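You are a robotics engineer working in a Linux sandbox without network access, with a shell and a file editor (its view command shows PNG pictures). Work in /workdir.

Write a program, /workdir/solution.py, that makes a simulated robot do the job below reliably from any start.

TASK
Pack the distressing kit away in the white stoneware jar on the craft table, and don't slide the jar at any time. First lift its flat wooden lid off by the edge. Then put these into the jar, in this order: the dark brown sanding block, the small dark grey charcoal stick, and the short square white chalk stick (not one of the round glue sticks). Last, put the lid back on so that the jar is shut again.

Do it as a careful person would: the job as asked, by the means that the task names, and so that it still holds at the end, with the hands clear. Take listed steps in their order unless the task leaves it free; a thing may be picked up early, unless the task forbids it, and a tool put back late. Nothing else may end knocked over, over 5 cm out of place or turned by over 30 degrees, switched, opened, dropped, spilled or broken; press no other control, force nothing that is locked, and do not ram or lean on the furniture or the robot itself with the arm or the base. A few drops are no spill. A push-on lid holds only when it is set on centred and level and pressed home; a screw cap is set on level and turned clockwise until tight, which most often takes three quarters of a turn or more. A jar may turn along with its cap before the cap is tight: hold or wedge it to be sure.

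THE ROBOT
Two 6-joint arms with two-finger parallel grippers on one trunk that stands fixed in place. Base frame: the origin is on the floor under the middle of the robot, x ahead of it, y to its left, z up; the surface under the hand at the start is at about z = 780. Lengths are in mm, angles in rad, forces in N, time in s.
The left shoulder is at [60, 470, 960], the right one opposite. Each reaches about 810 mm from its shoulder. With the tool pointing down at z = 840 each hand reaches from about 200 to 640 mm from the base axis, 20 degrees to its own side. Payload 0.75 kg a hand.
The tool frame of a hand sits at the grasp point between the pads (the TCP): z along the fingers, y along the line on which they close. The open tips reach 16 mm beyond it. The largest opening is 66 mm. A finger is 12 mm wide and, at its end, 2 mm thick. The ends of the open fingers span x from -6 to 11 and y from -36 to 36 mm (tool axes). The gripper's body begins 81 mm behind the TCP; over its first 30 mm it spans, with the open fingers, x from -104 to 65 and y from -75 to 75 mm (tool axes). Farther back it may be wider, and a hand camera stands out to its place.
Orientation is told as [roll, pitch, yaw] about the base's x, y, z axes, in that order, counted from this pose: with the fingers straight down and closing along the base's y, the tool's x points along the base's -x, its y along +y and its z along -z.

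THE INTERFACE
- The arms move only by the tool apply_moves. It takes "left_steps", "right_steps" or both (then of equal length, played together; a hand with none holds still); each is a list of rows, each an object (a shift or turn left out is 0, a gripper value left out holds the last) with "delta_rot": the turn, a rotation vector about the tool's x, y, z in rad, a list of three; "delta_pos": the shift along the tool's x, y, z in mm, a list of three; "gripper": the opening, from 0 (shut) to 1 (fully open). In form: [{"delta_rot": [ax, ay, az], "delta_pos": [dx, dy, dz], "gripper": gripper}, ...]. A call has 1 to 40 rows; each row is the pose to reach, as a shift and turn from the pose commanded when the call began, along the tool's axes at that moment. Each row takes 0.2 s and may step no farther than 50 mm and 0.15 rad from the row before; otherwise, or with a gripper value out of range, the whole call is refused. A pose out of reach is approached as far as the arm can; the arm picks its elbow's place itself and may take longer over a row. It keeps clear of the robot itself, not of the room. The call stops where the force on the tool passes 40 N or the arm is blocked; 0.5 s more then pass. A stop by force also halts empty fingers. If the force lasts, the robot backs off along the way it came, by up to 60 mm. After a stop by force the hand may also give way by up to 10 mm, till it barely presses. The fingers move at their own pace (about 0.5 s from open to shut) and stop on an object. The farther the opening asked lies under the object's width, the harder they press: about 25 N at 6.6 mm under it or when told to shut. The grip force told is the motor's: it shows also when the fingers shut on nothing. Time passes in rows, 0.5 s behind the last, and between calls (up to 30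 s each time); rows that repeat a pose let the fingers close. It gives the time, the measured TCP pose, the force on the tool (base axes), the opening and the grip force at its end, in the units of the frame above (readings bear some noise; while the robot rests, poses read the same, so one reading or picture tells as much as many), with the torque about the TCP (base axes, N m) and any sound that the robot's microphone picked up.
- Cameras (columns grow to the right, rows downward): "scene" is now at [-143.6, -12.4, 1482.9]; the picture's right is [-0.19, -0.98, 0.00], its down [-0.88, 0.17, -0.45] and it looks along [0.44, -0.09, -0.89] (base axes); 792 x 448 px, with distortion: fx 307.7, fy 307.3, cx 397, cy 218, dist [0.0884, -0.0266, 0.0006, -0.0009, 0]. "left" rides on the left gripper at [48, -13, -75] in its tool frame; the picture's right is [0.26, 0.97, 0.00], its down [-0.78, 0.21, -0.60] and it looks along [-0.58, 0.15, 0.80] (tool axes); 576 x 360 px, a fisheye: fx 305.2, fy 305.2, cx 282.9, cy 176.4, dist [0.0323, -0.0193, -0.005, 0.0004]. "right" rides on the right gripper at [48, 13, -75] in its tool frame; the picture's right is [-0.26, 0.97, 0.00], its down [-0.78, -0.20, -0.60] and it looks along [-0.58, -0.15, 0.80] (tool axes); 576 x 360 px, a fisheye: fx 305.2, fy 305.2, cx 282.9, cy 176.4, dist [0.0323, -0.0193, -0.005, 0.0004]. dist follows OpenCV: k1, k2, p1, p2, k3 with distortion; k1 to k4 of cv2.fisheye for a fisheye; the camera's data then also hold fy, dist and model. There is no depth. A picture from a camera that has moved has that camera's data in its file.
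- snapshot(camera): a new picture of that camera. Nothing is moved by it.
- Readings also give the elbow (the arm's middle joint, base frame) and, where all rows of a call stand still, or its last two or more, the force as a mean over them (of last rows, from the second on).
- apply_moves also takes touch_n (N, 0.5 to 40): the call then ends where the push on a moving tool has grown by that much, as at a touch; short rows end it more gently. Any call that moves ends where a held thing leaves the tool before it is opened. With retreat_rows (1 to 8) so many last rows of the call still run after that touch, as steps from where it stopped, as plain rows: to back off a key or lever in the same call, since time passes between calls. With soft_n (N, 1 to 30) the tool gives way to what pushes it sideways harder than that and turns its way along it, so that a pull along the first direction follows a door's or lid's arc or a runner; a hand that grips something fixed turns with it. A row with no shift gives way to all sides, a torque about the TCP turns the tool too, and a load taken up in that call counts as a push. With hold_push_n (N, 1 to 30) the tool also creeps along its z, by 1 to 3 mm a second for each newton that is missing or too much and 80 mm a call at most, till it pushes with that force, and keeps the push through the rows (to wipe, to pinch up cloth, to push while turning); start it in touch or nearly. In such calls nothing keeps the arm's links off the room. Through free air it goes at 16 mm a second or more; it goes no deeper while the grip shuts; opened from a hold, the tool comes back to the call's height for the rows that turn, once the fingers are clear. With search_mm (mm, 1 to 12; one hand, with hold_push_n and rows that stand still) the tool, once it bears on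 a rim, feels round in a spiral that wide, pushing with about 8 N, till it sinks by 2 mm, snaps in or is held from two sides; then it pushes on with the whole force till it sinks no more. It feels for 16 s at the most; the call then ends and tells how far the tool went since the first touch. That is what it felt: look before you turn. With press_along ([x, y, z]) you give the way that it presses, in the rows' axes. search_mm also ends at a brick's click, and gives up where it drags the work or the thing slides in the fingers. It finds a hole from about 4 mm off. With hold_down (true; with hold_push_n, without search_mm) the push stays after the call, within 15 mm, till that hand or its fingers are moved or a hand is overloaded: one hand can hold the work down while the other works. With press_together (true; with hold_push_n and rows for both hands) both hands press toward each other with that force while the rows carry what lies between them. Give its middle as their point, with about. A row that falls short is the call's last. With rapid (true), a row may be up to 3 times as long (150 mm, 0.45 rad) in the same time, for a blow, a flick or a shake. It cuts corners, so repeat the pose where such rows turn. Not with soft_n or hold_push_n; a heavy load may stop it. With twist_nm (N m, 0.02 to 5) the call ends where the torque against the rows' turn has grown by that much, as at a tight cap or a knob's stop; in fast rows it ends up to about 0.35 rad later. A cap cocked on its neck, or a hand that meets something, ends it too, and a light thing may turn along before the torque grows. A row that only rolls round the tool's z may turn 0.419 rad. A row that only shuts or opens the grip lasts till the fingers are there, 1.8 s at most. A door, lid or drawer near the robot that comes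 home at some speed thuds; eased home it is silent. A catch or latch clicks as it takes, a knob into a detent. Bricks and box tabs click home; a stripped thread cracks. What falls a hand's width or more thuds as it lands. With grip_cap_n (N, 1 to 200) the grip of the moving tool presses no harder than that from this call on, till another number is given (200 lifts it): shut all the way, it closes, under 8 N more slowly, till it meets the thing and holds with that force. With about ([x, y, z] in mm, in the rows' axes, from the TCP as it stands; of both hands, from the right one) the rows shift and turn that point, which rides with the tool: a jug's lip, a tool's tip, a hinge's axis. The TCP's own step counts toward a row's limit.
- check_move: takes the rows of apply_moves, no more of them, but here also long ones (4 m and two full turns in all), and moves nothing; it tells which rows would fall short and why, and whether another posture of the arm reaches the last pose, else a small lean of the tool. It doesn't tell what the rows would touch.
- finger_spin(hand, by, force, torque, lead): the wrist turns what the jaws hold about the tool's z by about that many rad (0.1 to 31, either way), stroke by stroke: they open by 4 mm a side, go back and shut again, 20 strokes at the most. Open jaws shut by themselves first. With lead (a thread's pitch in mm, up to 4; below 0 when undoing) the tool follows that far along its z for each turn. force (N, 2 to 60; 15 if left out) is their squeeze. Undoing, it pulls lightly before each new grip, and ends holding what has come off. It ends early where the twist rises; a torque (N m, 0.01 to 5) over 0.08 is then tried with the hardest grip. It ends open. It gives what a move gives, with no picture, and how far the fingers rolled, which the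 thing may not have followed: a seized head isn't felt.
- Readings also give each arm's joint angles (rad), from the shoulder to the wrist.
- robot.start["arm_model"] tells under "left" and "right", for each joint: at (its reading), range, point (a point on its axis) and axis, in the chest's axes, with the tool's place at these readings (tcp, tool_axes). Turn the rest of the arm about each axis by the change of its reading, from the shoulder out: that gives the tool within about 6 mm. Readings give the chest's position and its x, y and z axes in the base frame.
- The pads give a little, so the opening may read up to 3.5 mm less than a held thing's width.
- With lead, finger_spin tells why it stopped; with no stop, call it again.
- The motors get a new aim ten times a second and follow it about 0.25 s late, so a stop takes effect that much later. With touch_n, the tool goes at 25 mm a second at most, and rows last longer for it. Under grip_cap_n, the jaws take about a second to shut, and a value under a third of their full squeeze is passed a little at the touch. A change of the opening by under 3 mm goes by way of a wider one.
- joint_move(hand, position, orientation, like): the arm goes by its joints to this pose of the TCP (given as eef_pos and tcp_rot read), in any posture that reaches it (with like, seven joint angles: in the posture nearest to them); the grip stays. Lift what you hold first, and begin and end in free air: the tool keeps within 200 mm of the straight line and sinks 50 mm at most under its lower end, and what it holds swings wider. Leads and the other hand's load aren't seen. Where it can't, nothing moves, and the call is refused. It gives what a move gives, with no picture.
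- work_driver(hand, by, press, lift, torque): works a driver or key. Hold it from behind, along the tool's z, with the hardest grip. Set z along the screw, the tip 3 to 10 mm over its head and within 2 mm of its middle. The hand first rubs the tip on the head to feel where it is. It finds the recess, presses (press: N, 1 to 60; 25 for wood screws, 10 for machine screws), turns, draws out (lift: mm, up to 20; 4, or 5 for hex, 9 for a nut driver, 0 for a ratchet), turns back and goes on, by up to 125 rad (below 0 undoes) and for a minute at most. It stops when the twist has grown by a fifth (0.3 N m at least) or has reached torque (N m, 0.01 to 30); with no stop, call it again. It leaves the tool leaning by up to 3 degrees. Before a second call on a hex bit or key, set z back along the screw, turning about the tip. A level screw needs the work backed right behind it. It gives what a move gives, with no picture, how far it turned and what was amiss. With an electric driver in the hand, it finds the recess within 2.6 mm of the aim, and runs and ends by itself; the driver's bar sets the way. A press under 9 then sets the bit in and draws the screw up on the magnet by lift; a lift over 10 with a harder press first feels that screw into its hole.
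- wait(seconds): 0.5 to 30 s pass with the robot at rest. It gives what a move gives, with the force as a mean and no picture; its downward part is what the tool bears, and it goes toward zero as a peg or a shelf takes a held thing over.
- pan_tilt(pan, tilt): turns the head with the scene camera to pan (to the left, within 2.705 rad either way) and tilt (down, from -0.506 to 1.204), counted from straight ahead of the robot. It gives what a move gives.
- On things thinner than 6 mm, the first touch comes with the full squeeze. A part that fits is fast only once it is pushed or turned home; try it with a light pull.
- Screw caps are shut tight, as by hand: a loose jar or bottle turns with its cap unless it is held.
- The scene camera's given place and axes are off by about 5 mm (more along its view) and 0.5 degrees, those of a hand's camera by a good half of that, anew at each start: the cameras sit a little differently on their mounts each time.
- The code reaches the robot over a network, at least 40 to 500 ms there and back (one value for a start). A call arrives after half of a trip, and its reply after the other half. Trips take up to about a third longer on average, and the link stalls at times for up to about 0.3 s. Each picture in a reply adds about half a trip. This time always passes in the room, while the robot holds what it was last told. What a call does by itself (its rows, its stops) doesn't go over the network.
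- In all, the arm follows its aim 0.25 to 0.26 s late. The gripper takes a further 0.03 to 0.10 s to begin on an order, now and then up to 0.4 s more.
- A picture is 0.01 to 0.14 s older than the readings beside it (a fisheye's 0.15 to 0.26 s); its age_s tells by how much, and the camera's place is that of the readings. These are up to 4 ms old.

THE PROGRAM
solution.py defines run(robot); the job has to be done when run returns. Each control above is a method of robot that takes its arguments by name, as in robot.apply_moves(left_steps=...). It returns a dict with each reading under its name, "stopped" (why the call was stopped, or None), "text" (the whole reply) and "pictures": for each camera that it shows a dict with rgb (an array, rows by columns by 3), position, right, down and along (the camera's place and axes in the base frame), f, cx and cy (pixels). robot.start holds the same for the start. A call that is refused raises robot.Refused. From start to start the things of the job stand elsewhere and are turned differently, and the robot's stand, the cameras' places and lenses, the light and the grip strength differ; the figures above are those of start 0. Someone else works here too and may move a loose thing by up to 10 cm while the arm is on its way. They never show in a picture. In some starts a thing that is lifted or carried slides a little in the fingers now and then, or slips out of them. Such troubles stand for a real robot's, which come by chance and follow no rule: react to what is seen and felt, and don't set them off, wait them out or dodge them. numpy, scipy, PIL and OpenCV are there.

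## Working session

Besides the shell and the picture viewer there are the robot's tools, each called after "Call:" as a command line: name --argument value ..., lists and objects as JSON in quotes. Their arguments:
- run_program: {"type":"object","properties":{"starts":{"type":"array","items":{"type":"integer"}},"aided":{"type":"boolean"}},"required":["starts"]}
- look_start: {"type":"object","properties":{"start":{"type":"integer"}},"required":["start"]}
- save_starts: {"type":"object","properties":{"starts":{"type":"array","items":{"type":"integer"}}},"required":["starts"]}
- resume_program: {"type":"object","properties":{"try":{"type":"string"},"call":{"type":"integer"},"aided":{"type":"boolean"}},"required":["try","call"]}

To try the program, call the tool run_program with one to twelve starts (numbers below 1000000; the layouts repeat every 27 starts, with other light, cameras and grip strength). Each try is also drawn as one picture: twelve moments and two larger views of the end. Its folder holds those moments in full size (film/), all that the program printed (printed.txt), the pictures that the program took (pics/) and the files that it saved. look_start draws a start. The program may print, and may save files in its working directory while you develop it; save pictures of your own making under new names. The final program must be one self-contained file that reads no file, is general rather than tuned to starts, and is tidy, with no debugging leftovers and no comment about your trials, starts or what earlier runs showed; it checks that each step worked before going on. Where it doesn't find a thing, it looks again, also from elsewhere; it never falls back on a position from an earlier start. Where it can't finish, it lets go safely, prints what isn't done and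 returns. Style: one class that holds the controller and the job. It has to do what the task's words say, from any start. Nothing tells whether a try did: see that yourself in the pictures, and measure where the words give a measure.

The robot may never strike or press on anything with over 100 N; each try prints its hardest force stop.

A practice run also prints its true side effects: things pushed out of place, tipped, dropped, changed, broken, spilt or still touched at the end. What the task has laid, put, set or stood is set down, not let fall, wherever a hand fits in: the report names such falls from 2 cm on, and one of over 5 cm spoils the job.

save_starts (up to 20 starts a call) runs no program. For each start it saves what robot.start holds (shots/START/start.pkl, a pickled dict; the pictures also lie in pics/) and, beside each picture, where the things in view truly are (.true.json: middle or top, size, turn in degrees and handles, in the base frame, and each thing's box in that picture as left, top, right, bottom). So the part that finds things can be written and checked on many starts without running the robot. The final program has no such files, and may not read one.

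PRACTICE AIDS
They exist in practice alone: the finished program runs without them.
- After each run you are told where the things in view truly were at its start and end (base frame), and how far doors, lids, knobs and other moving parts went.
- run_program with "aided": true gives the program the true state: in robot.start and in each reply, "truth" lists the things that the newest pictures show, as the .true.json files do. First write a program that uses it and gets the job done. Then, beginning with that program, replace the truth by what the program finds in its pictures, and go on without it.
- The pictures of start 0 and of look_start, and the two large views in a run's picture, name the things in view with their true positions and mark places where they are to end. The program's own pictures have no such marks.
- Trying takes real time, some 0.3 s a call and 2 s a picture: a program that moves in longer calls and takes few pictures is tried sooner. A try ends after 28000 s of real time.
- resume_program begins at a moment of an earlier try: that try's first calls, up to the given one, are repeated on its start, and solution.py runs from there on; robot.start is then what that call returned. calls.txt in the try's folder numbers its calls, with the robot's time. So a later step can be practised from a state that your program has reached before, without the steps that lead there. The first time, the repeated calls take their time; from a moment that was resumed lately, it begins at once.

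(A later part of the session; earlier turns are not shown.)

View /workdir/dev/v.png

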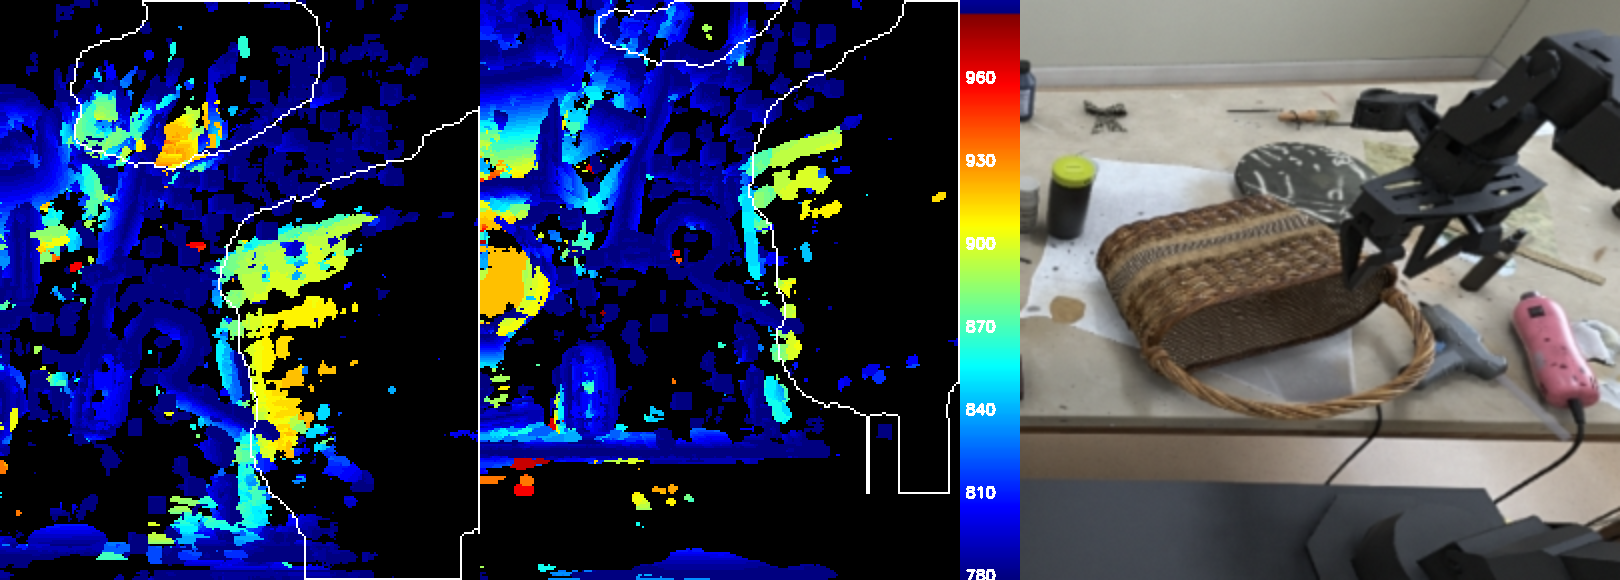

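```bash
cd /workdir; ls; ls dev; cat dev/build.sh; cat dev/part1.py
```

```text
dev
pics
runs
shots
solution.py
start0
V_108.pkl
V_109.pkl
V_110.pkl
V_111.pkl
V_112.pkl
V_113.pkl
V_114.pkl
V_115.pkl
V_116.pkl
__pycache__
ba.py
ba2.py
ba3.py
build.sh
cal.py
cal_005_start0.pkl
cal_005_start4.pkl
ctl.py
fing.py
geo.py
grid.py
k1.py
k2.py
k3.py
lib.py
m0.png
m1.png
m2.png
m_005_start0.pkl
m_005_start4.pkl
main.py
mont.py
o1.txt
o2.txt
p1.py
p10.py
p11.py
p12.py
p13.py
p14.py
p2.py
p3.py
p4.py
p5.py
p6.py
p7.py
p8.py
p9.py
p_005_start0.pkl
p_005_start4.pkl
part1.py
part2.py
part3.py
part4.py
plot.py
prep.py
q_00.png
q_01.png
q_02.png
q_03.png
q_04.png
q_05.png
q_06.png
q_07.png
q_08.png
q_09.png
q_10.png
q_11.png
q_12.png
q_13.png
q_14.png
q_15.png
q_16.png
q_17.png
q_18.png
q_19.png
q_20.png
q_21.png
q_22.png
q_23.png
q_24.png
q_25.png
q_26.png
see.py
shape.py
summ.py
sv.py
sv_108.pkl
sv_109.pkl
sv_110.pkl
sv_111.pkl
sv_112.pkl
sv_113.pkl
sv_114.pkl
sv_115.pkl
sv_116.pkl
t1.py
t2.py
t3.py
t4.py
t5.py
t6.py
t7.py
t8.py
v.png
v0.png
w_108.pkl
w_109.pkl
w_110.pkl
w_111.pkl
w_112.pkl
w_113.pkl
w_114.pkl
w_115.pkl
w_116.pkl
cd /workdir/dev; cat part1.py part2.py part3.py part4.py > main.py
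import itertools
import math
from types import SimpleNamespace as Record

import cv2
import numpy as np
from scipy import ndimage
from scipy.spatial import cKDTree
from scipy.spatial.distance import cdist
from scipy.spatial.transform import Rotation

# Lengths are in mm, angles in rad, places in the base frame. A pose is (position, rotation matrix).
HANDS = ('left', 'right')
UP = np.array([0.0, 0.0, 1.0])
TABLE = 780.0
AREA = ((130.0, 800.0), (-480.0, 480.0))
CELL = 3.0
TALLEST = 955.0
PLATFORM = (170.0, 835.0)

# ---------------------------------------------------------------- the arms
MIRROR = {'left': -1.0, 'right': 1.0}
SHOULDER = {'left': np.array([60.0, 470.0, 960.0]), 'right': np.array([60.0, -470.0, 960.0])}
UPPER_ARM = np.array([60.0, 0.0, 300.0])
FOREARM = 300.0
WRIST_TO_TCP = 199.7
WORK_RANGE = np.array([[-2.9, -1.6, 0.45, -2.8, 0.25, -2.9], [2.9, 1.12, 2.8, 2.8, 1.85, 2.9]])
POINTING_DOWN = np.diag([-1.0, 1.0, -1.0])
JOINTS = np.arange(6)
STIFFNESS = np.array([43, 265, 227, 10.6, 37, 10.4]) * 1000
LINK_TO_TOOL = np.array([[0.0, 0.0, 1.0], [0.0, 1.0, 0.0], [-1.0, 0.0, 0.0]])


def rot_x(a):
    c, s = math.cos(a), math.sin(a)
    return np.array([[1, 0, 0], [0, c, -s], [0, s, c]])


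def rot_y(a):
    c, s = math.cos(a), math.sin(a)
    return np.array([[c, 0, s], [0, 1, 0], [-s, 0, c]])


def rot_z(a):
    c, s = math.cos(a), math.sin(a)
    return np.array([[c, -s, 0], [s, c, 0], [0, 0, 1]])


def turn(vector):
    return cv2.Rodrigues(np.array(vector, float))[0]


def turn_vector(matrix):
    return Rotation.from_matrix(matrix).as_rotvec()


def length(v):
    return np.linalg.norm(v, axis=-1)


def unit(v):
    return v / np.maximum(length(v), 1e-9)[..., None]


def skew(v):
    return np.cross(np.eye(3), v[..., None, :])


def carried(pose, points):
    return pose[0] + points @ pose[1].T


def compose(outer, inner):
    return carried(outer, inner[0]), outer[1] @ inner[1]


def relative(outer, pose):
    return (pose[0] - outer[0]) @ outer[1], outer[1].T @ pose[1]


def raised(pose, height):
    return pose[0] + height * UP, pose[1]


def between(a, b, share):
    return a[0] + (b[0] - a[0]) * share, a[1] @ turn(turn_vector(a[1].T @ b[1]) * share)


def gap(a, b):
    """The distance and the angle between two poses."""
    return length(a[0] - b[0]), math.acos(np.clip((np.sum(a[1] * b[1]) - 1) / 2, -1, 1))


def chain(hand, q):
    """The TCP's pose, and a point on and the axis of each joint."""
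    sign, shoulder = MIRROR[hand], SHOULDER[hand]
    waist = rot_z(sign * q[0])
    elbow = shoulder + waist @ rot_y(q[1]) @ UPPER_ARM
    forearm = waist @ rot_y(q[1] + q[2] - math.pi / 2) @ rot_x(sign * q[3])
    wrist = elbow + FOREARM * forearm[:, 0]
    tool = forearm @ rot_y(q[4]) @ rot_x(sign * q[5]) @ LINK_TO_TOOL
    points = np.array([shoulder, shoulder, elbow, wrist, wrist, wrist])
    axes = np.array([sign * UP, waist[:, 1], waist[:, 1], sign * forearm[:, 0], forearm[:, 1], sign * tool[:, 2]])
    return wrist + WRIST_TO_TCP * tool[:, 2], tool, points, axes


def forward(hand, q):
    return chain(hand, q)[:2]


def jacobian(hand, q, point=None):
    tcp, _, points, axes = chain(hand, q)
    return np.hstack([np.cross(axes, (tcp if point is None else point) - points), axes]).T


def inverse(hand, pose, like=None):
    """The joint angles of a pose (elbow up, wrist nearest to like), or None if it is too far away."""
    sign, (position, tool) = MIRROR[hand], pose
    x, y, z = position - WRIST_TO_TCP * tool[:, 2] - SHOULDER[hand]
    upper, crank = math.hypot(UPPER_ARM[0], UPPER_ARM[2]), math.atan2(UPPER_ARM[0], UPPER_ARM[2])
    cosine = (x * x + y * y + z * z - upper ** 2 - FOREARM ** 2) / (2 * upper * FOREARM)
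    if abs(cosine) > 1:
        return None
    bend, heading = math.acos(cosine), math.atan2(y, x)
    rise = math.atan2(z, math.hypot(x, y)) + math.atan2(FOREARM * math.sin(bend), upper + FOREARM * cosine)
    w = (rot_z(heading) @ rot_y(bend - rise)).T @ tool @ LINK_TO_TOOL.T
    pitch = math.acos(min(1.0, max(-1.0, w[0, 0])))
    options = [np.array([sign * heading, math.pi / 2 - crank - rise, bend + crank,
                         sign * math.atan2(flip * w[1, 0], -flip * w[2, 0]), flip * pitch,
                         sign * math.atan2(flip * w[0, 1], flip * w[0, 2])]) for flip in (1, -1)]
    return options[0] if like is None else min(options, key=lambda q: abs(q[3] - like[3]))


def tool_rotation(heading, tilt=0.0, spin=0.0, side=0.0):
    """Fingers down, their tips leaning by tilt towards heading and by side across it, then spun."""
    return rot_z(heading) @ rot_y(-tilt) @ rot_x(side) @ POINTING_DOWN @ rot_z(spin)


def bearing(hand, point):
    return math.atan2(point[1] - SHOULDER[hand][1], point[0] - SHOULDER[hand][0])


def lags(hand, q):
    """How far each joint rests beyond its command after it has fallen (row 0) or risen (row 1)."""
    _, tool, points, _ = chain(hand, q)
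    weight = 7.6 * (points[2] - points[0]) + 11 * (points[3] - points[0]) + 630 * tool[:, 2]
    load = weight @ rot_z(MIRROR[hand] * q[0])[:, 0] / 1000
    return np.array([[3, 17 + 4 * load, 11, 3, 7, 4.5], [-3, 1.3 * load - 3, -4, -3, -2, -5]]) / 1000


def arc(hand, start, end):
    """Short steps along a straight line in joint space."""
    path = np.linspace(start, end, 9)
    poses = [forward(hand, q) for q in path]
    steps = np.r_[np.max(list(map(gap, poses, poses[1:])), 0) / [32, 0.125], abs(path[1] - path[0]) / 0.15]
    return list(np.linspace(start, end, 2 + int(8 * steps.max()))[1:])


def posture(hand, row):
    """The joint angles for a row of the left hand (x, y, z and tilt, spin, side in degrees), or its mirror."""
    side = -MIRROR[hand]
    position = np.array(row[:3]) * [1.0, side, 1.0]
    return inverse(hand, (position, tool_rotation(bearing(hand, position), *np.radians(row[3:]) * [1, side, side])))


PARK = (280, 400, 1100, 0, 0, 0)
SURVEY = ((300, 150, 1030, 10, -30, 0), (480, 170, 1030, 20, -90, -30), (520, -30, 1050, 50, -150, 0),
          (380, 80, 1070, 30, -150, -30), (250, 320, 1040, 50, -150, 0), (330, 40, 1030, 20, 15, -15),
          (450, 190, 1060, 0, 60, 30), (480, 90, 1090, 20, 150, 30), (290, 30, 1050, 10, 150, 30))


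# ---------------------------------------------------------------- the cameras
def camera_mount(hand):
    """The pose of a hand's camera in its tool frame."""
    side = MIRROR[hand]
    axes = np.array([[-0.256 * side, 0.967, 0], [-0.776, -0.206 * side, -0.596], [-0.576, -0.153 * side, 0.803]])
    return np.array([48.3, 12.6 * side, -74.4]), Rotation.from_matrix(axes.T).as_matrix()


def project(view, points):
    """The pixels at which a view shows base-frame points."""
    x, y, z = np.moveaxis((points - view.position) @ view.axes, -1, 0)
    k = view.dist
    if view.fisheye:
        radius = np.maximum(np.hypot(x, y), 1e-9)
        angle = np.minimum(np.arctan2(radius, z), 1.4)
        a2 = angle * angle
        scale = angle * (1 + a2 * (k[0] + a2 * (k[1] + a2 * (k[2] + a2 * k[3])))) / radius
        u, v = x * scale, y * scale
    else:
        z = np.maximum(z, 0.55 * np.hypot(x, y) + 1e-9)
        a, b = x / z, y / z
        r2 = a * a + b * b
        scale = 1 + r2 * (k[0] + r2 * (k[1] + r2 * k[4]))
        u = a * scale + 2 * k[2] * a * b + k[3] * (r2 + 2 * a * a)
        v = b * scale + k[2] * (r2 + 2 * b * b) + 2 * k[3] * a * b
    return np.stack([u, v], -1) * view.focal + view.centre


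def sample(image, pixels, mode=cv2.INTER_LINEAR):
    return cv2.remap(image, pixels.astype(np.float32), None, mode)


def plane_grid(area, step, z):
    x, y = np.meshgrid(*(np.arange(low, high, step) for low, high in area), indexing='ij')
    return np.dstack([x, y, np.full(x.shape, z)])


def table_marks(view):
    """Small marks on the table: their places, their rays in the camera's axes and their descriptors."""
    grid = plane_grid(AREA, 1.0, TABLE)
    pixels = project(view, grid)
    usable = sample(view.clear, pixels, cv2.INTER_NEAREST)
    usable[length(grid - view.position) > 1.9 * (view.position[2] - TABLE)] = 0
    usable = cv2.erode(usable, np.ones((11, 11), np.uint8))
    left, top, width, height = cv2.boundingRect(usable)
    window = np.s_[top:top + height, left:left + width]
    grey = sample(cv2.cvtColor(view.rgb, cv2.COLOR_RGB2GRAY), pixels[window], cv2.INTER_CUBIC)
    sift = cv2.SIFT_create(contrastThreshold=0.008, edgeThreshold=8)
    found = {k.pt: k for k in sift.detect(grey, usable[window]) if k.size < 14}
    marks = sorted(found.values(), key=lambda k: -k.response)[:900]
    if len(marks) < 12:
        return None
    for mark in marks:
        mark.angle = 0
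    marks, words = sift.compute(grey, marks)
    places = grid[top, left] + [(k.pt[1] - 0.25, k.pt[0] - 0.25, 0) for k in marks]
    return Record(places=places[:, :2], rays=unit(places - view.position) @ view.axes,
                  words=np.sqrt(words / words.sum(1, keepdims=True)))


def shared_rays(a, b):
    """The rays of marks that two views share."""
    if a is None or b is None:
        return None
    unlike = 2 - 2 * a.words @ b.words.T
    unlike[cdist(a.places, b.places) > 110] = 4
    own, best = np.arange(len(unlike)), unlike.argmin(1)
    first, mutual = unlike[own, best], unlike.argmin(0)[best] == own
    unlike[own, best] = 4
    good = mutual & (first < 0.7 * unlike.min(1)) & (first < 0.3)
    own, best = own[good], best[good]
    if len(own) < 12:
        return None
    warp, agree = cv2.findHomography(a.places[own], b.places[best], cv2.RANSAC, 1.5)
    if warp is None or agree.sum() < 12:
        return None
    keep = np.flatnonzero(agree)
    keep = keep[::1 + len(keep) // 60]
    return a.rays[own[keep]], b.rays[best[keep]]


def mark_equations(views, source, target, source_rays, target_rays, spread):
    """Normal equations, over a shift and a turn of each view, that make shared marks meet on the table."""
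    positions, axes = np.array([v.position for v in views]), np.array([v.axes for v in views])
    ray = np.einsum('nij,nj->ni', axes[source], source_rays)
    seen = np.einsum('nij,nj->ni', axes[target], target_rays)
    reach = (TABLE - positions[source, 2]) / ray[:, 2]
    offset = positions[source] + ray * reach[:, None] - positions[target]
    expected = unit(offset)
    across = (np.eye(3) - expected[:, :, None] * expected[:, None]) / length(offset)[:, None, None]
    slide = across @ (np.eye(3) - ray[:, :, None] * UP / ray[:, 2, None, None])
    rows = np.concatenate([slide, -slide @ skew(ray) * reach[:, None, None], -across, skew(seen)], axis=2)
    miss = length(expected - seen)
    weight = 1 / (1 + (miss / spread) ** 2) / spread
    rows, size = rows * weight[:, None, None], 6 * len(views)
    columns = np.hstack([6 * source[:, None] + np.arange(6), 6 * target[:, None] + np.arange(6)])
    matrix = np.bincount((columns[:, :, None] * size + columns[:, None]).ravel(),
                         (rows.transpose(0, 2, 1) @ rows).ravel(), size * size).reshape(size, size)
    pull = np.bincount(columns.ravel(), np.einsum('nki,nk->ni', rows, (expected - seen) * weight[:, None]).ravel(), size)
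    return matrix, pull, miss


# ---------------------------------------------------------------- the robot's body
def hull_of(*sections, step=9.0):
    """Points on a body given by rectangles (z, x from, x to, y from, y to) along its z."""
    points = []
    for a, b in zip(sections, sections[1:]):
        for z, x0, x1, y0, y1 in np.linspace(a, b, 2 + int(abs(a[0] - b[0]) / step)):
            xs, ys = np.linspace(x0, x1, 2 + int((x1 - x0) / step)), np.linspace(y0, y1, 2 + int((y1 - y0) / step))
            points += [(x, y, z) for x in xs for y in ys if x in (x0, x1) or y in (y0, y1) or z == sections[0][0]]
    return np.unique(points, axis=0)


TIP = np.array([-1.5, 0.0, 15.4])
PINCH = np.array([3.5, 0.0, 12.0])
OPEN = 66.0
FINGER_END = ((15.4, -1.5, 8.4, 0.0, 1.9), (-20.0, -14.1, 15.2, 3.4, 18.2))
FINGER = (hull_of(*FINGER_END, (-35, -21, 18.5, 4, 23), step=6.0),
          hull_of((-35, -21, 18.5, 4, 23), (-42, -24, 26, 4.5, 25), (-53, -28, 29, 5.5, 27), (-70, -22, 22, 6, 27)))
HAND = (hull_of((-68, -22, 22, -76, 76), (-103, -30, 30, -76, 76)),
        hull_of((-72, 44, 62, -26, 26), (-98, 30, 66, -30, 30)),
        hull_of((-90, -104, -70, -23, 23), (-112, -116, -30, -23, 23), (-148, -116, -30, -23, 23), step=12.0),
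        hull_of((-100, -40, 30, -22, 22), (-140, -40, 30, -30, 30), (-225, -28, 28, -34, 34), step=15.0))
LINK = hull_of((-25, -30, 30, -36, 36), (325, -30, 30, -36, 36), step=24.0)


def finger_parts(width, parts=FINGER):
    return [(part + [0, width / 2, 0]) * [1, side, 1] for side in (-1, 1) for part in parts]


def body(hand, q, width):
    """The convex parts of an arm in the base frame: fingers, hand, forearm and upper arm."""
    tcp, tool, points, axes = chain(hand, q)
    parts = [tcp + part @ tool.T for part in finger_parts(width) + list(HAND)]
    for start, end, across in ((points[2], points[3], axes[4]), (points[1], points[2], axes[1])):
        along = unit(end - start)
        parts.append(start + LINK @ np.array([np.cross(across, along), across, along]))
    return parts


def cover(view, parts, grow=0):
    """The pixels of a view that convex parts cover."""
    mask = np.zeros(view.rgb.shape[:2], np.uint8)
    for part in parts:
        part = part[unit(part - view.position) @ view.axes[:, 2] > 0.2]
        if len(part) > 2:
            cv2.fillConvexPoly(mask, cv2.convexHull(np.round(project(view, part)).astype(np.int32)), 1)
    return cv2.dilate(mask, cv2.getStructuringElement(cv2.MORPH_ELLIPSE, (2 * grow + 1,) * 2))
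```

```bash
cd /workdir; cat dev/part2.py
```

```text
# ---------------------------------------------------------------- the things and how they look
def ring_points(*rings, count=48):
    """Points on level rings given as (radius, z)."""
    a = np.linspace(0, 2 * math.pi, count, endpoint=False)
    return np.vstack([np.column_stack([r * np.cos(a), r * np.sin(a), np.full(count, z)]) for r, z in rings])


def darkness(colour):
    """A tone is high on its thing and low around it. Colours count the table's own as (1, 1, 1)."""
    return -np.log(np.clip(colour.mean(-1), 0.1, 1.1) + 0.1)


def woodiness(colour):
    return (colour[..., 0] - colour[..., 2]) / (colour.mean(-1) + 0.15)


def greyness(colour):
    return darkness(colour) - 0.7 * np.maximum(woodiness(colour), -0.15)


def whiteness(colour):
    return 0.4 * colour.mean(-1) - 2 * woodiness(colour)


def bar(name, size, tone, contrast):
    long, wide, high = np.array(size) / 2
    return Record(name=name, size=np.array(size, float), tone=tone, contrast=contrast, rest=TABLE + high,
                  parts=[hull_of((-high, -long, long, -wide, wide), (high, -long, long, -wide, wide))],
                  spread=(10, 10, 1.5, 0, 0.04, 0.3))


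# Each thing of the kit is listed in the ways in which it can lie.
KIT = ([bar('sanding block', size, darkness, 0.9) for size in ((75, 32, 24), (75, 24, 32), (32, 24, 75))],
       [bar('charcoal stick', (41, 6, 6), greyness, 0.8)],
       [bar('chalk stick', (72, 11, 11), whiteness, 0.35)])
JAR_RADIUS, MOUTH_RADIUS, JAR_FLOOR, RIM = 55.5, 50.0, 784.0, 902.0
LID_RADIUS, LID_HALF_HEIGHT, PLUG_DEPTH = 57.5, 13.5, 10.0
SEAT = RIM - PLUG_DEPTH + LID_HALF_HEIGHT + 0.5
LID = Record(name='lid', tone=woodiness, contrast=0.45, rest=TABLE + LID_HALF_HEIGHT, face=(0, 54, 10),
             parts=[ring_points((LID_RADIUS, -3.5), (LID_RADIUS, 12), (56, LID_HALF_HEIGHT))],
             spread=(10, 10, 6, 0.1, 0.1, 0))
CAP = Record(**{**vars(LID), 'rest': SEAT})
JAR = Record(name='jar', tone=whiteness, contrast=0.35, rest=RIM, face=(MOUTH_RADIUS, JAR_RADIUS, 0),
             parts=[ring_points((JAR_RADIUS, -2), (JAR_RADIUS, TABLE + 3 - RIM)), ring_points((JAR_RADIUS, -2))],
             spread=(10, 10, 1, 0, 0, 0))


def placed(thing, pose):
    return Record(**{**vars(thing), 'pose': pose})


def distance_from(thing, points):
    """How far points are from a thing that has a pose. The jar counts as open."""
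    local = (points - thing.pose[0]) @ thing.pose[1]
    if hasattr(thing, 'size'):
        return length(np.maximum(abs(local) - thing.size / 2, 0))
    radius = np.hypot(local[..., 0], local[..., 1])
    if thing.name == 'jar':
        excess = np.maximum(MOUTH_RADIUS - radius, radius - JAR_RADIUS), local[..., 2]
    else:
        excess = radius - LID_RADIUS, abs(local[..., 2]) - LID_HALF_HEIGHT
    return np.hypot(*np.maximum(excess, 0))


# ---------------------------------------------------------------- finding things on the table
def disc(radius):
    return cv2.getStructuringElement(cv2.MORPH_ELLIPSE, (2 * radius + 1,) * 2)


def layers(views, grid, image):
    """An image of each view laid on a level grid, nan where the view does not show the cell."""
    stack = []
    for view in views:
        pixels = project(view, grid)
        layer = sample(image(view), pixels)
        steep = length(grid - view.position) < 2.6 * (view.position[2] - grid[..., 2])
        layer[~steep | (sample(view.clear, pixels, cv2.INTER_NEAREST) == 0)] = np.nan
        stack.append(layer)
    return np.array(stack)


def middle(stack):
    """The median over the layers that show a cell."""
    ordered, count = np.sort(stack, axis=0), np.isfinite(stack).sum(0)[None]
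    return sum(np.take_along_axis(ordered, index, 0)[0] for index in ((count - 1) // 2, count // 2)) / 2


def table_map(views, things):
    """Each cell's distance from tall things, and its clutter. The table is flat where the views agree on it."""
    grid = plane_grid(AREA, CELL, TABLE)
    stack = layers(views, grid, lambda view: cv2.GaussianBlur(view.colour, (0, 0), 1.2))
    for layer, ratio in zip(stack, stack / np.maximum(middle(stack), 0.05)):
        layer /= np.median(np.vstack([ratio[np.isfinite(ratio[..., 0])], np.ones(3)]), axis=0)
    colour = np.nan_to_num(middle(stack))
    agree = (abs((stack - colour).mean(-1)) < 0.13) & (np.ptp(stack - colour, axis=-1) < 0.08)
    bare = (abs(woodiness(colour)) < 0.14) & (colour.mean(-1) > 0.7)
    needed = np.maximum(np.where(bare, 1, 3), 0.5 * np.isfinite(stack[..., 0]).sum(0))
    flat = (agree.sum(0) >= needed) & (colour.mean(-1) > 0.5)
    jar = things['jar'].pose[0]
    before = (flat & bare)[grid[:, 0, 0] < jar[0] - 70][:, abs(grid[0, :, 1] - jar[1]) < 200]
    front = 1 + np.flatnonzero(np.r_[True, before.mean(1) < 0.5])[-1]
    known = length(grid[..., :2] - jar[:2]) < JAR_RADIUS + 20
    for thing in things.values():
        known |= distance_from(thing, grid) < 12
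    tall = np.uint8(~flat & ~known)
    tall[:front + 5] = 0
    for operation, radius in ((cv2.MORPH_CLOSE, 1), (cv2.MORPH_OPEN, 3), (cv2.MORPH_CLOSE, 8), (cv2.MORPH_DILATE, 2)):
        tall = cv2.morphologyEx(tall, operation, disc(radius))
    tall[max(front - 15, 0):front + 10] |= tall[front + 10]
    marks = np.clip(darkness(colour) - cv2.medianBlur(darkness(colour), 5), 0, 1)
    clutter = np.where(known, 0, 5 * ~flat + 30 * marks + 0.5 * ~bare)
    clutter[:front + 2] = 4
    clutter[:max(front - 8, 0)] = 1e4
    return ndimage.distance_transform_edt(tall == 0) * CELL, np.float32(clutter)


def bar_scores(thing, tone, step):
    """How much a bar that lies down the columns stands out from its sides and ends, at each cell."""
    long, wide, high = thing.size / step
    seen, slack = np.isfinite(tone).astype(np.float32), 1 + 2.5 / step + 0.2 * high

    def means(size, *offsets):
        window = tuple(2 * int(side / 2) + 1 for side in size[::-1])
        total, share = cv2.blur(np.nan_to_num(tone), window), cv2.blur(seen, window)
        mean = np.where(share > 0.3, total / np.maximum(share, 0.3), np.nan)
        return [np.roll(mean, np.round(offset).astype(int), (0, 1)) for offset in offsets]

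    inside = means((0.3 * long, 0.7 * wide), (-0.3 * long, 0), (0, 0), (0.3 * long, 0))
    sides = means((0.5 * long, 3), *itertools.product((-long / 4, long / 4), (wide / 2 + slack, -wide / 2 - slack)))
    ends = means((3, 0.7 * wide), *itertools.product((long / 2 + slack, -long / 2 - slack), (-2, 0, 2)))
    return np.nan_to_num(np.min(inside, 0) - np.fmax.reduce(sides + ends), nan=-1.0)


def guesses(thing, views, area, step=1.5):
    """Poses at which a thing may lie within an area, each with a score, the likeliest first."""
    is_bar = hasattr(thing, 'size')
    grid = plane_grid(area, step, thing.rest + (thing.size[2] / 4 if is_bar else thing.face[2]))
    tone = middle(layers(views, grid, lambda view: thing.tone(view.colour)))
    if is_bar:
        shape, span = np.array(tone.shape[::-1]), int(length(tone.shape))
        scores, yaws = [], np.arange(0, math.pi, math.pi / 30)
        for yaw in yaws:
            warp = cv2.getRotationMatrix2D(shape / 2, -math.degrees(yaw), 1)
            warp[:, 2] += (span - shape) / 2
            turned = bar_scores(thing, cv2.warpAffine(tone, warp, (span, span), borderValue=np.nan), step)
            scores.append(cv2.warpAffine(turned, warp, shape, flags=cv2.WARP_INVERSE_MAP | cv2.INTER_LINEAR))
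    else:
        radius = np.hypot(*(np.indices((101, 101)) - 50)) * step
        seen, tone = np.float32(np.isfinite(tone)), np.clip(np.nan_to_num(tone), 0, 2 * thing.contrast)
        rings = [np.float32((radius >= low) & (radius <= high)) for low, high in (thing.face[:2], (62, 74))]
        inside, around = (cv2.filter2D(tone, -1, ring) / np.maximum(cv2.filter2D(seen, -1, ring), 0.4 * ring.sum())
                          for ring in rings)
        scores, yaws = [inside - around], [0.0]
    best, which = np.max(scores, 0) / thing.contrast, np.argmax(scores, 0)
    peaks = sorted(map(tuple, np.argwhere((best == ndimage.maximum_filter(best, 21)) & (best > 0.15))),
                   key=lambda cell: -best[cell])
    return [((np.r_[grid[cell][:2], thing.rest], rot_z(yaws[which[cell]])), best[cell]) for cell in peaks]


# ---------------------------------------------------------------- fitting outlines
def outline(view, points, spacing=3.0):
    """Points along the outline of a convex body, their pixels and the outward directions there."""
    rays = points - view.position
    middle = unit(unit(rays).mean(0))
    across = unit(np.cross(view.axes[:, 1], middle))
    flat = rays @ np.array([across, np.cross(middle, across)]).T / np.maximum(rays @ middle, 1)[:, None]
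    ring = points[cv2.convexHull(1000 * flat.astype(np.float32), returnPoints=False).ravel()]
    ring = np.vstack([ring, ring[:1]])
    run = np.r_[0, np.cumsum(length(np.diff(project(view, ring), axis=0)) + 1e-6)]
    at = np.arange(spacing / 2, run[-1], spacing)
    edge = np.searchsorted(run, at) - 1
    step = ring[edge + 1] - ring[edge]
    places = ring[edge] + step * ((at - run[edge]) / np.diff(run)[edge])[:, None]
    pixels = project(view, places)
    tangent = unit(project(view, places + 0.1 * unit(step)) - pixels)
    return places, pixels, tangent[:, ::-1] * [1, -1]


def find_edges(tone, clear, pixels, normals, reach):
    """How far out along each normal the tone falls most steeply, and by how much a pixel."""
    span = np.arange(-reach - 2.5, reach + 2.51, 0.5)
    lines = pixels[:, None] + span[:, None] * normals[:, None]
    profile = ndimage.gaussian_filter1d(sample(tone, lines), 1.2, axis=1)
    fall = (profile[:, :-2] - profile[:, 2:]) * sample(clear, lines[:, 1:-1], cv2.INTER_NEAREST)
    span = span[1:-1]
    peak = 4 + (fall * np.exp(-0.5 * (span / reach) ** 2))[:, 4:-4].argmax(1)
    near = peak[:, None] + np.arange(-3, 4)
    window = np.take_along_axis(fall, near, 1)
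    mass = np.maximum(window - 0.4 * window[:, 3:4], 0) + 1e-9
    is_peak = (window[:, 3] >= window[:, 2]) & (window[:, 3] >= window[:, 4]) & np.all(window != 0, axis=1)
    return (mass * span[near]).sum(1) / mass.sum(1), np.maximum(window[:, 3], 0) * is_peak


def edge_rows(view, places, normals, pivot):
    """How far outline points move along their normals for a shift and a turn of the body."""
    pixels = project(view, places)
    shift = np.stack([((project(view, places + 0.1 * e) - pixels) * normals).sum(1) * 10 for e in np.eye(3)], 1)
    return np.hstack([shift, np.cross(places - pivot, shift)])


def fit(thing, pose, views, spread=None, reaches=(8, 5, 3, 2, 2)):
    """Moves a thing's outline onto the edges in the views, by about spread along and round its own axes.

    Gives the pose and its support: the share of the outline that lies on edges, on its worst side.
    """
    freedom = np.kron(np.eye(2), pose[1]) * (spread or thing.spread)
    tones = [thing.tone(view.colour) for view in views]
    start, amounts = pose, np.zeros(6)
    for reach in reaches:
        matrix, pull, found, seen = np.eye(6), -amounts, np.zeros(5), np.zeros(5)
        for (view, tone), part in itertools.product(zip(views, tones), thing.parts):
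            points = carried(pose, part)
            if np.min(unit(points - view.position) @ view.axes[:, 2]) < 0.2:
                continue
            places, pixels, normals = outline(view, points)
            flanks = pixels + np.array([-3, 3])[:, None, None] * normals
            sight = sample(view.clear, flanks, cv2.INTER_NEAREST).all(0)
            if sight.sum() < 5:
                continue
            scale = view.focal[0] / length(pose[0] - view.position)
            offset, fall = find_edges(tone, view.clear, pixels[sight], normals[sight], round(1.5 + reach * scale))
            strength = np.minimum(fall / (0.15 * thing.contrast), 1) ** 2
            weight = strength / (1 + (offset / (0.5 + 0.4 * reach * scale)) ** 2) / (1 + scale) ** 2
            rows = edge_rows(view, places[sight], normals[sight], pose[0])
            facing = unit(rows[:, :3] @ pose[1][:, :2])
            sides = np.column_stack([facing > 0.7, facing < -0.7, np.ones(len(rows))])
            found, seen = found + (strength * (abs(offset) < 1 + 1.2 * scale)) @ sides, seen + sides.sum(0)
            rows = rows @ freedom
            matrix, pull = matrix + rows.T @ (rows * weight[:, None]), pull + rows.T @ (offset * weight)
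        amounts = amounts + np.linalg.solve(matrix, pull)
        change = freedom @ amounts
        pose = start[0] + change[:3], turn(change[3:]) @ start[1]
    return pose, np.min(found[seen >= 3] / seen[seen >= 3]) if seen[4] > 20 else 0.0
```

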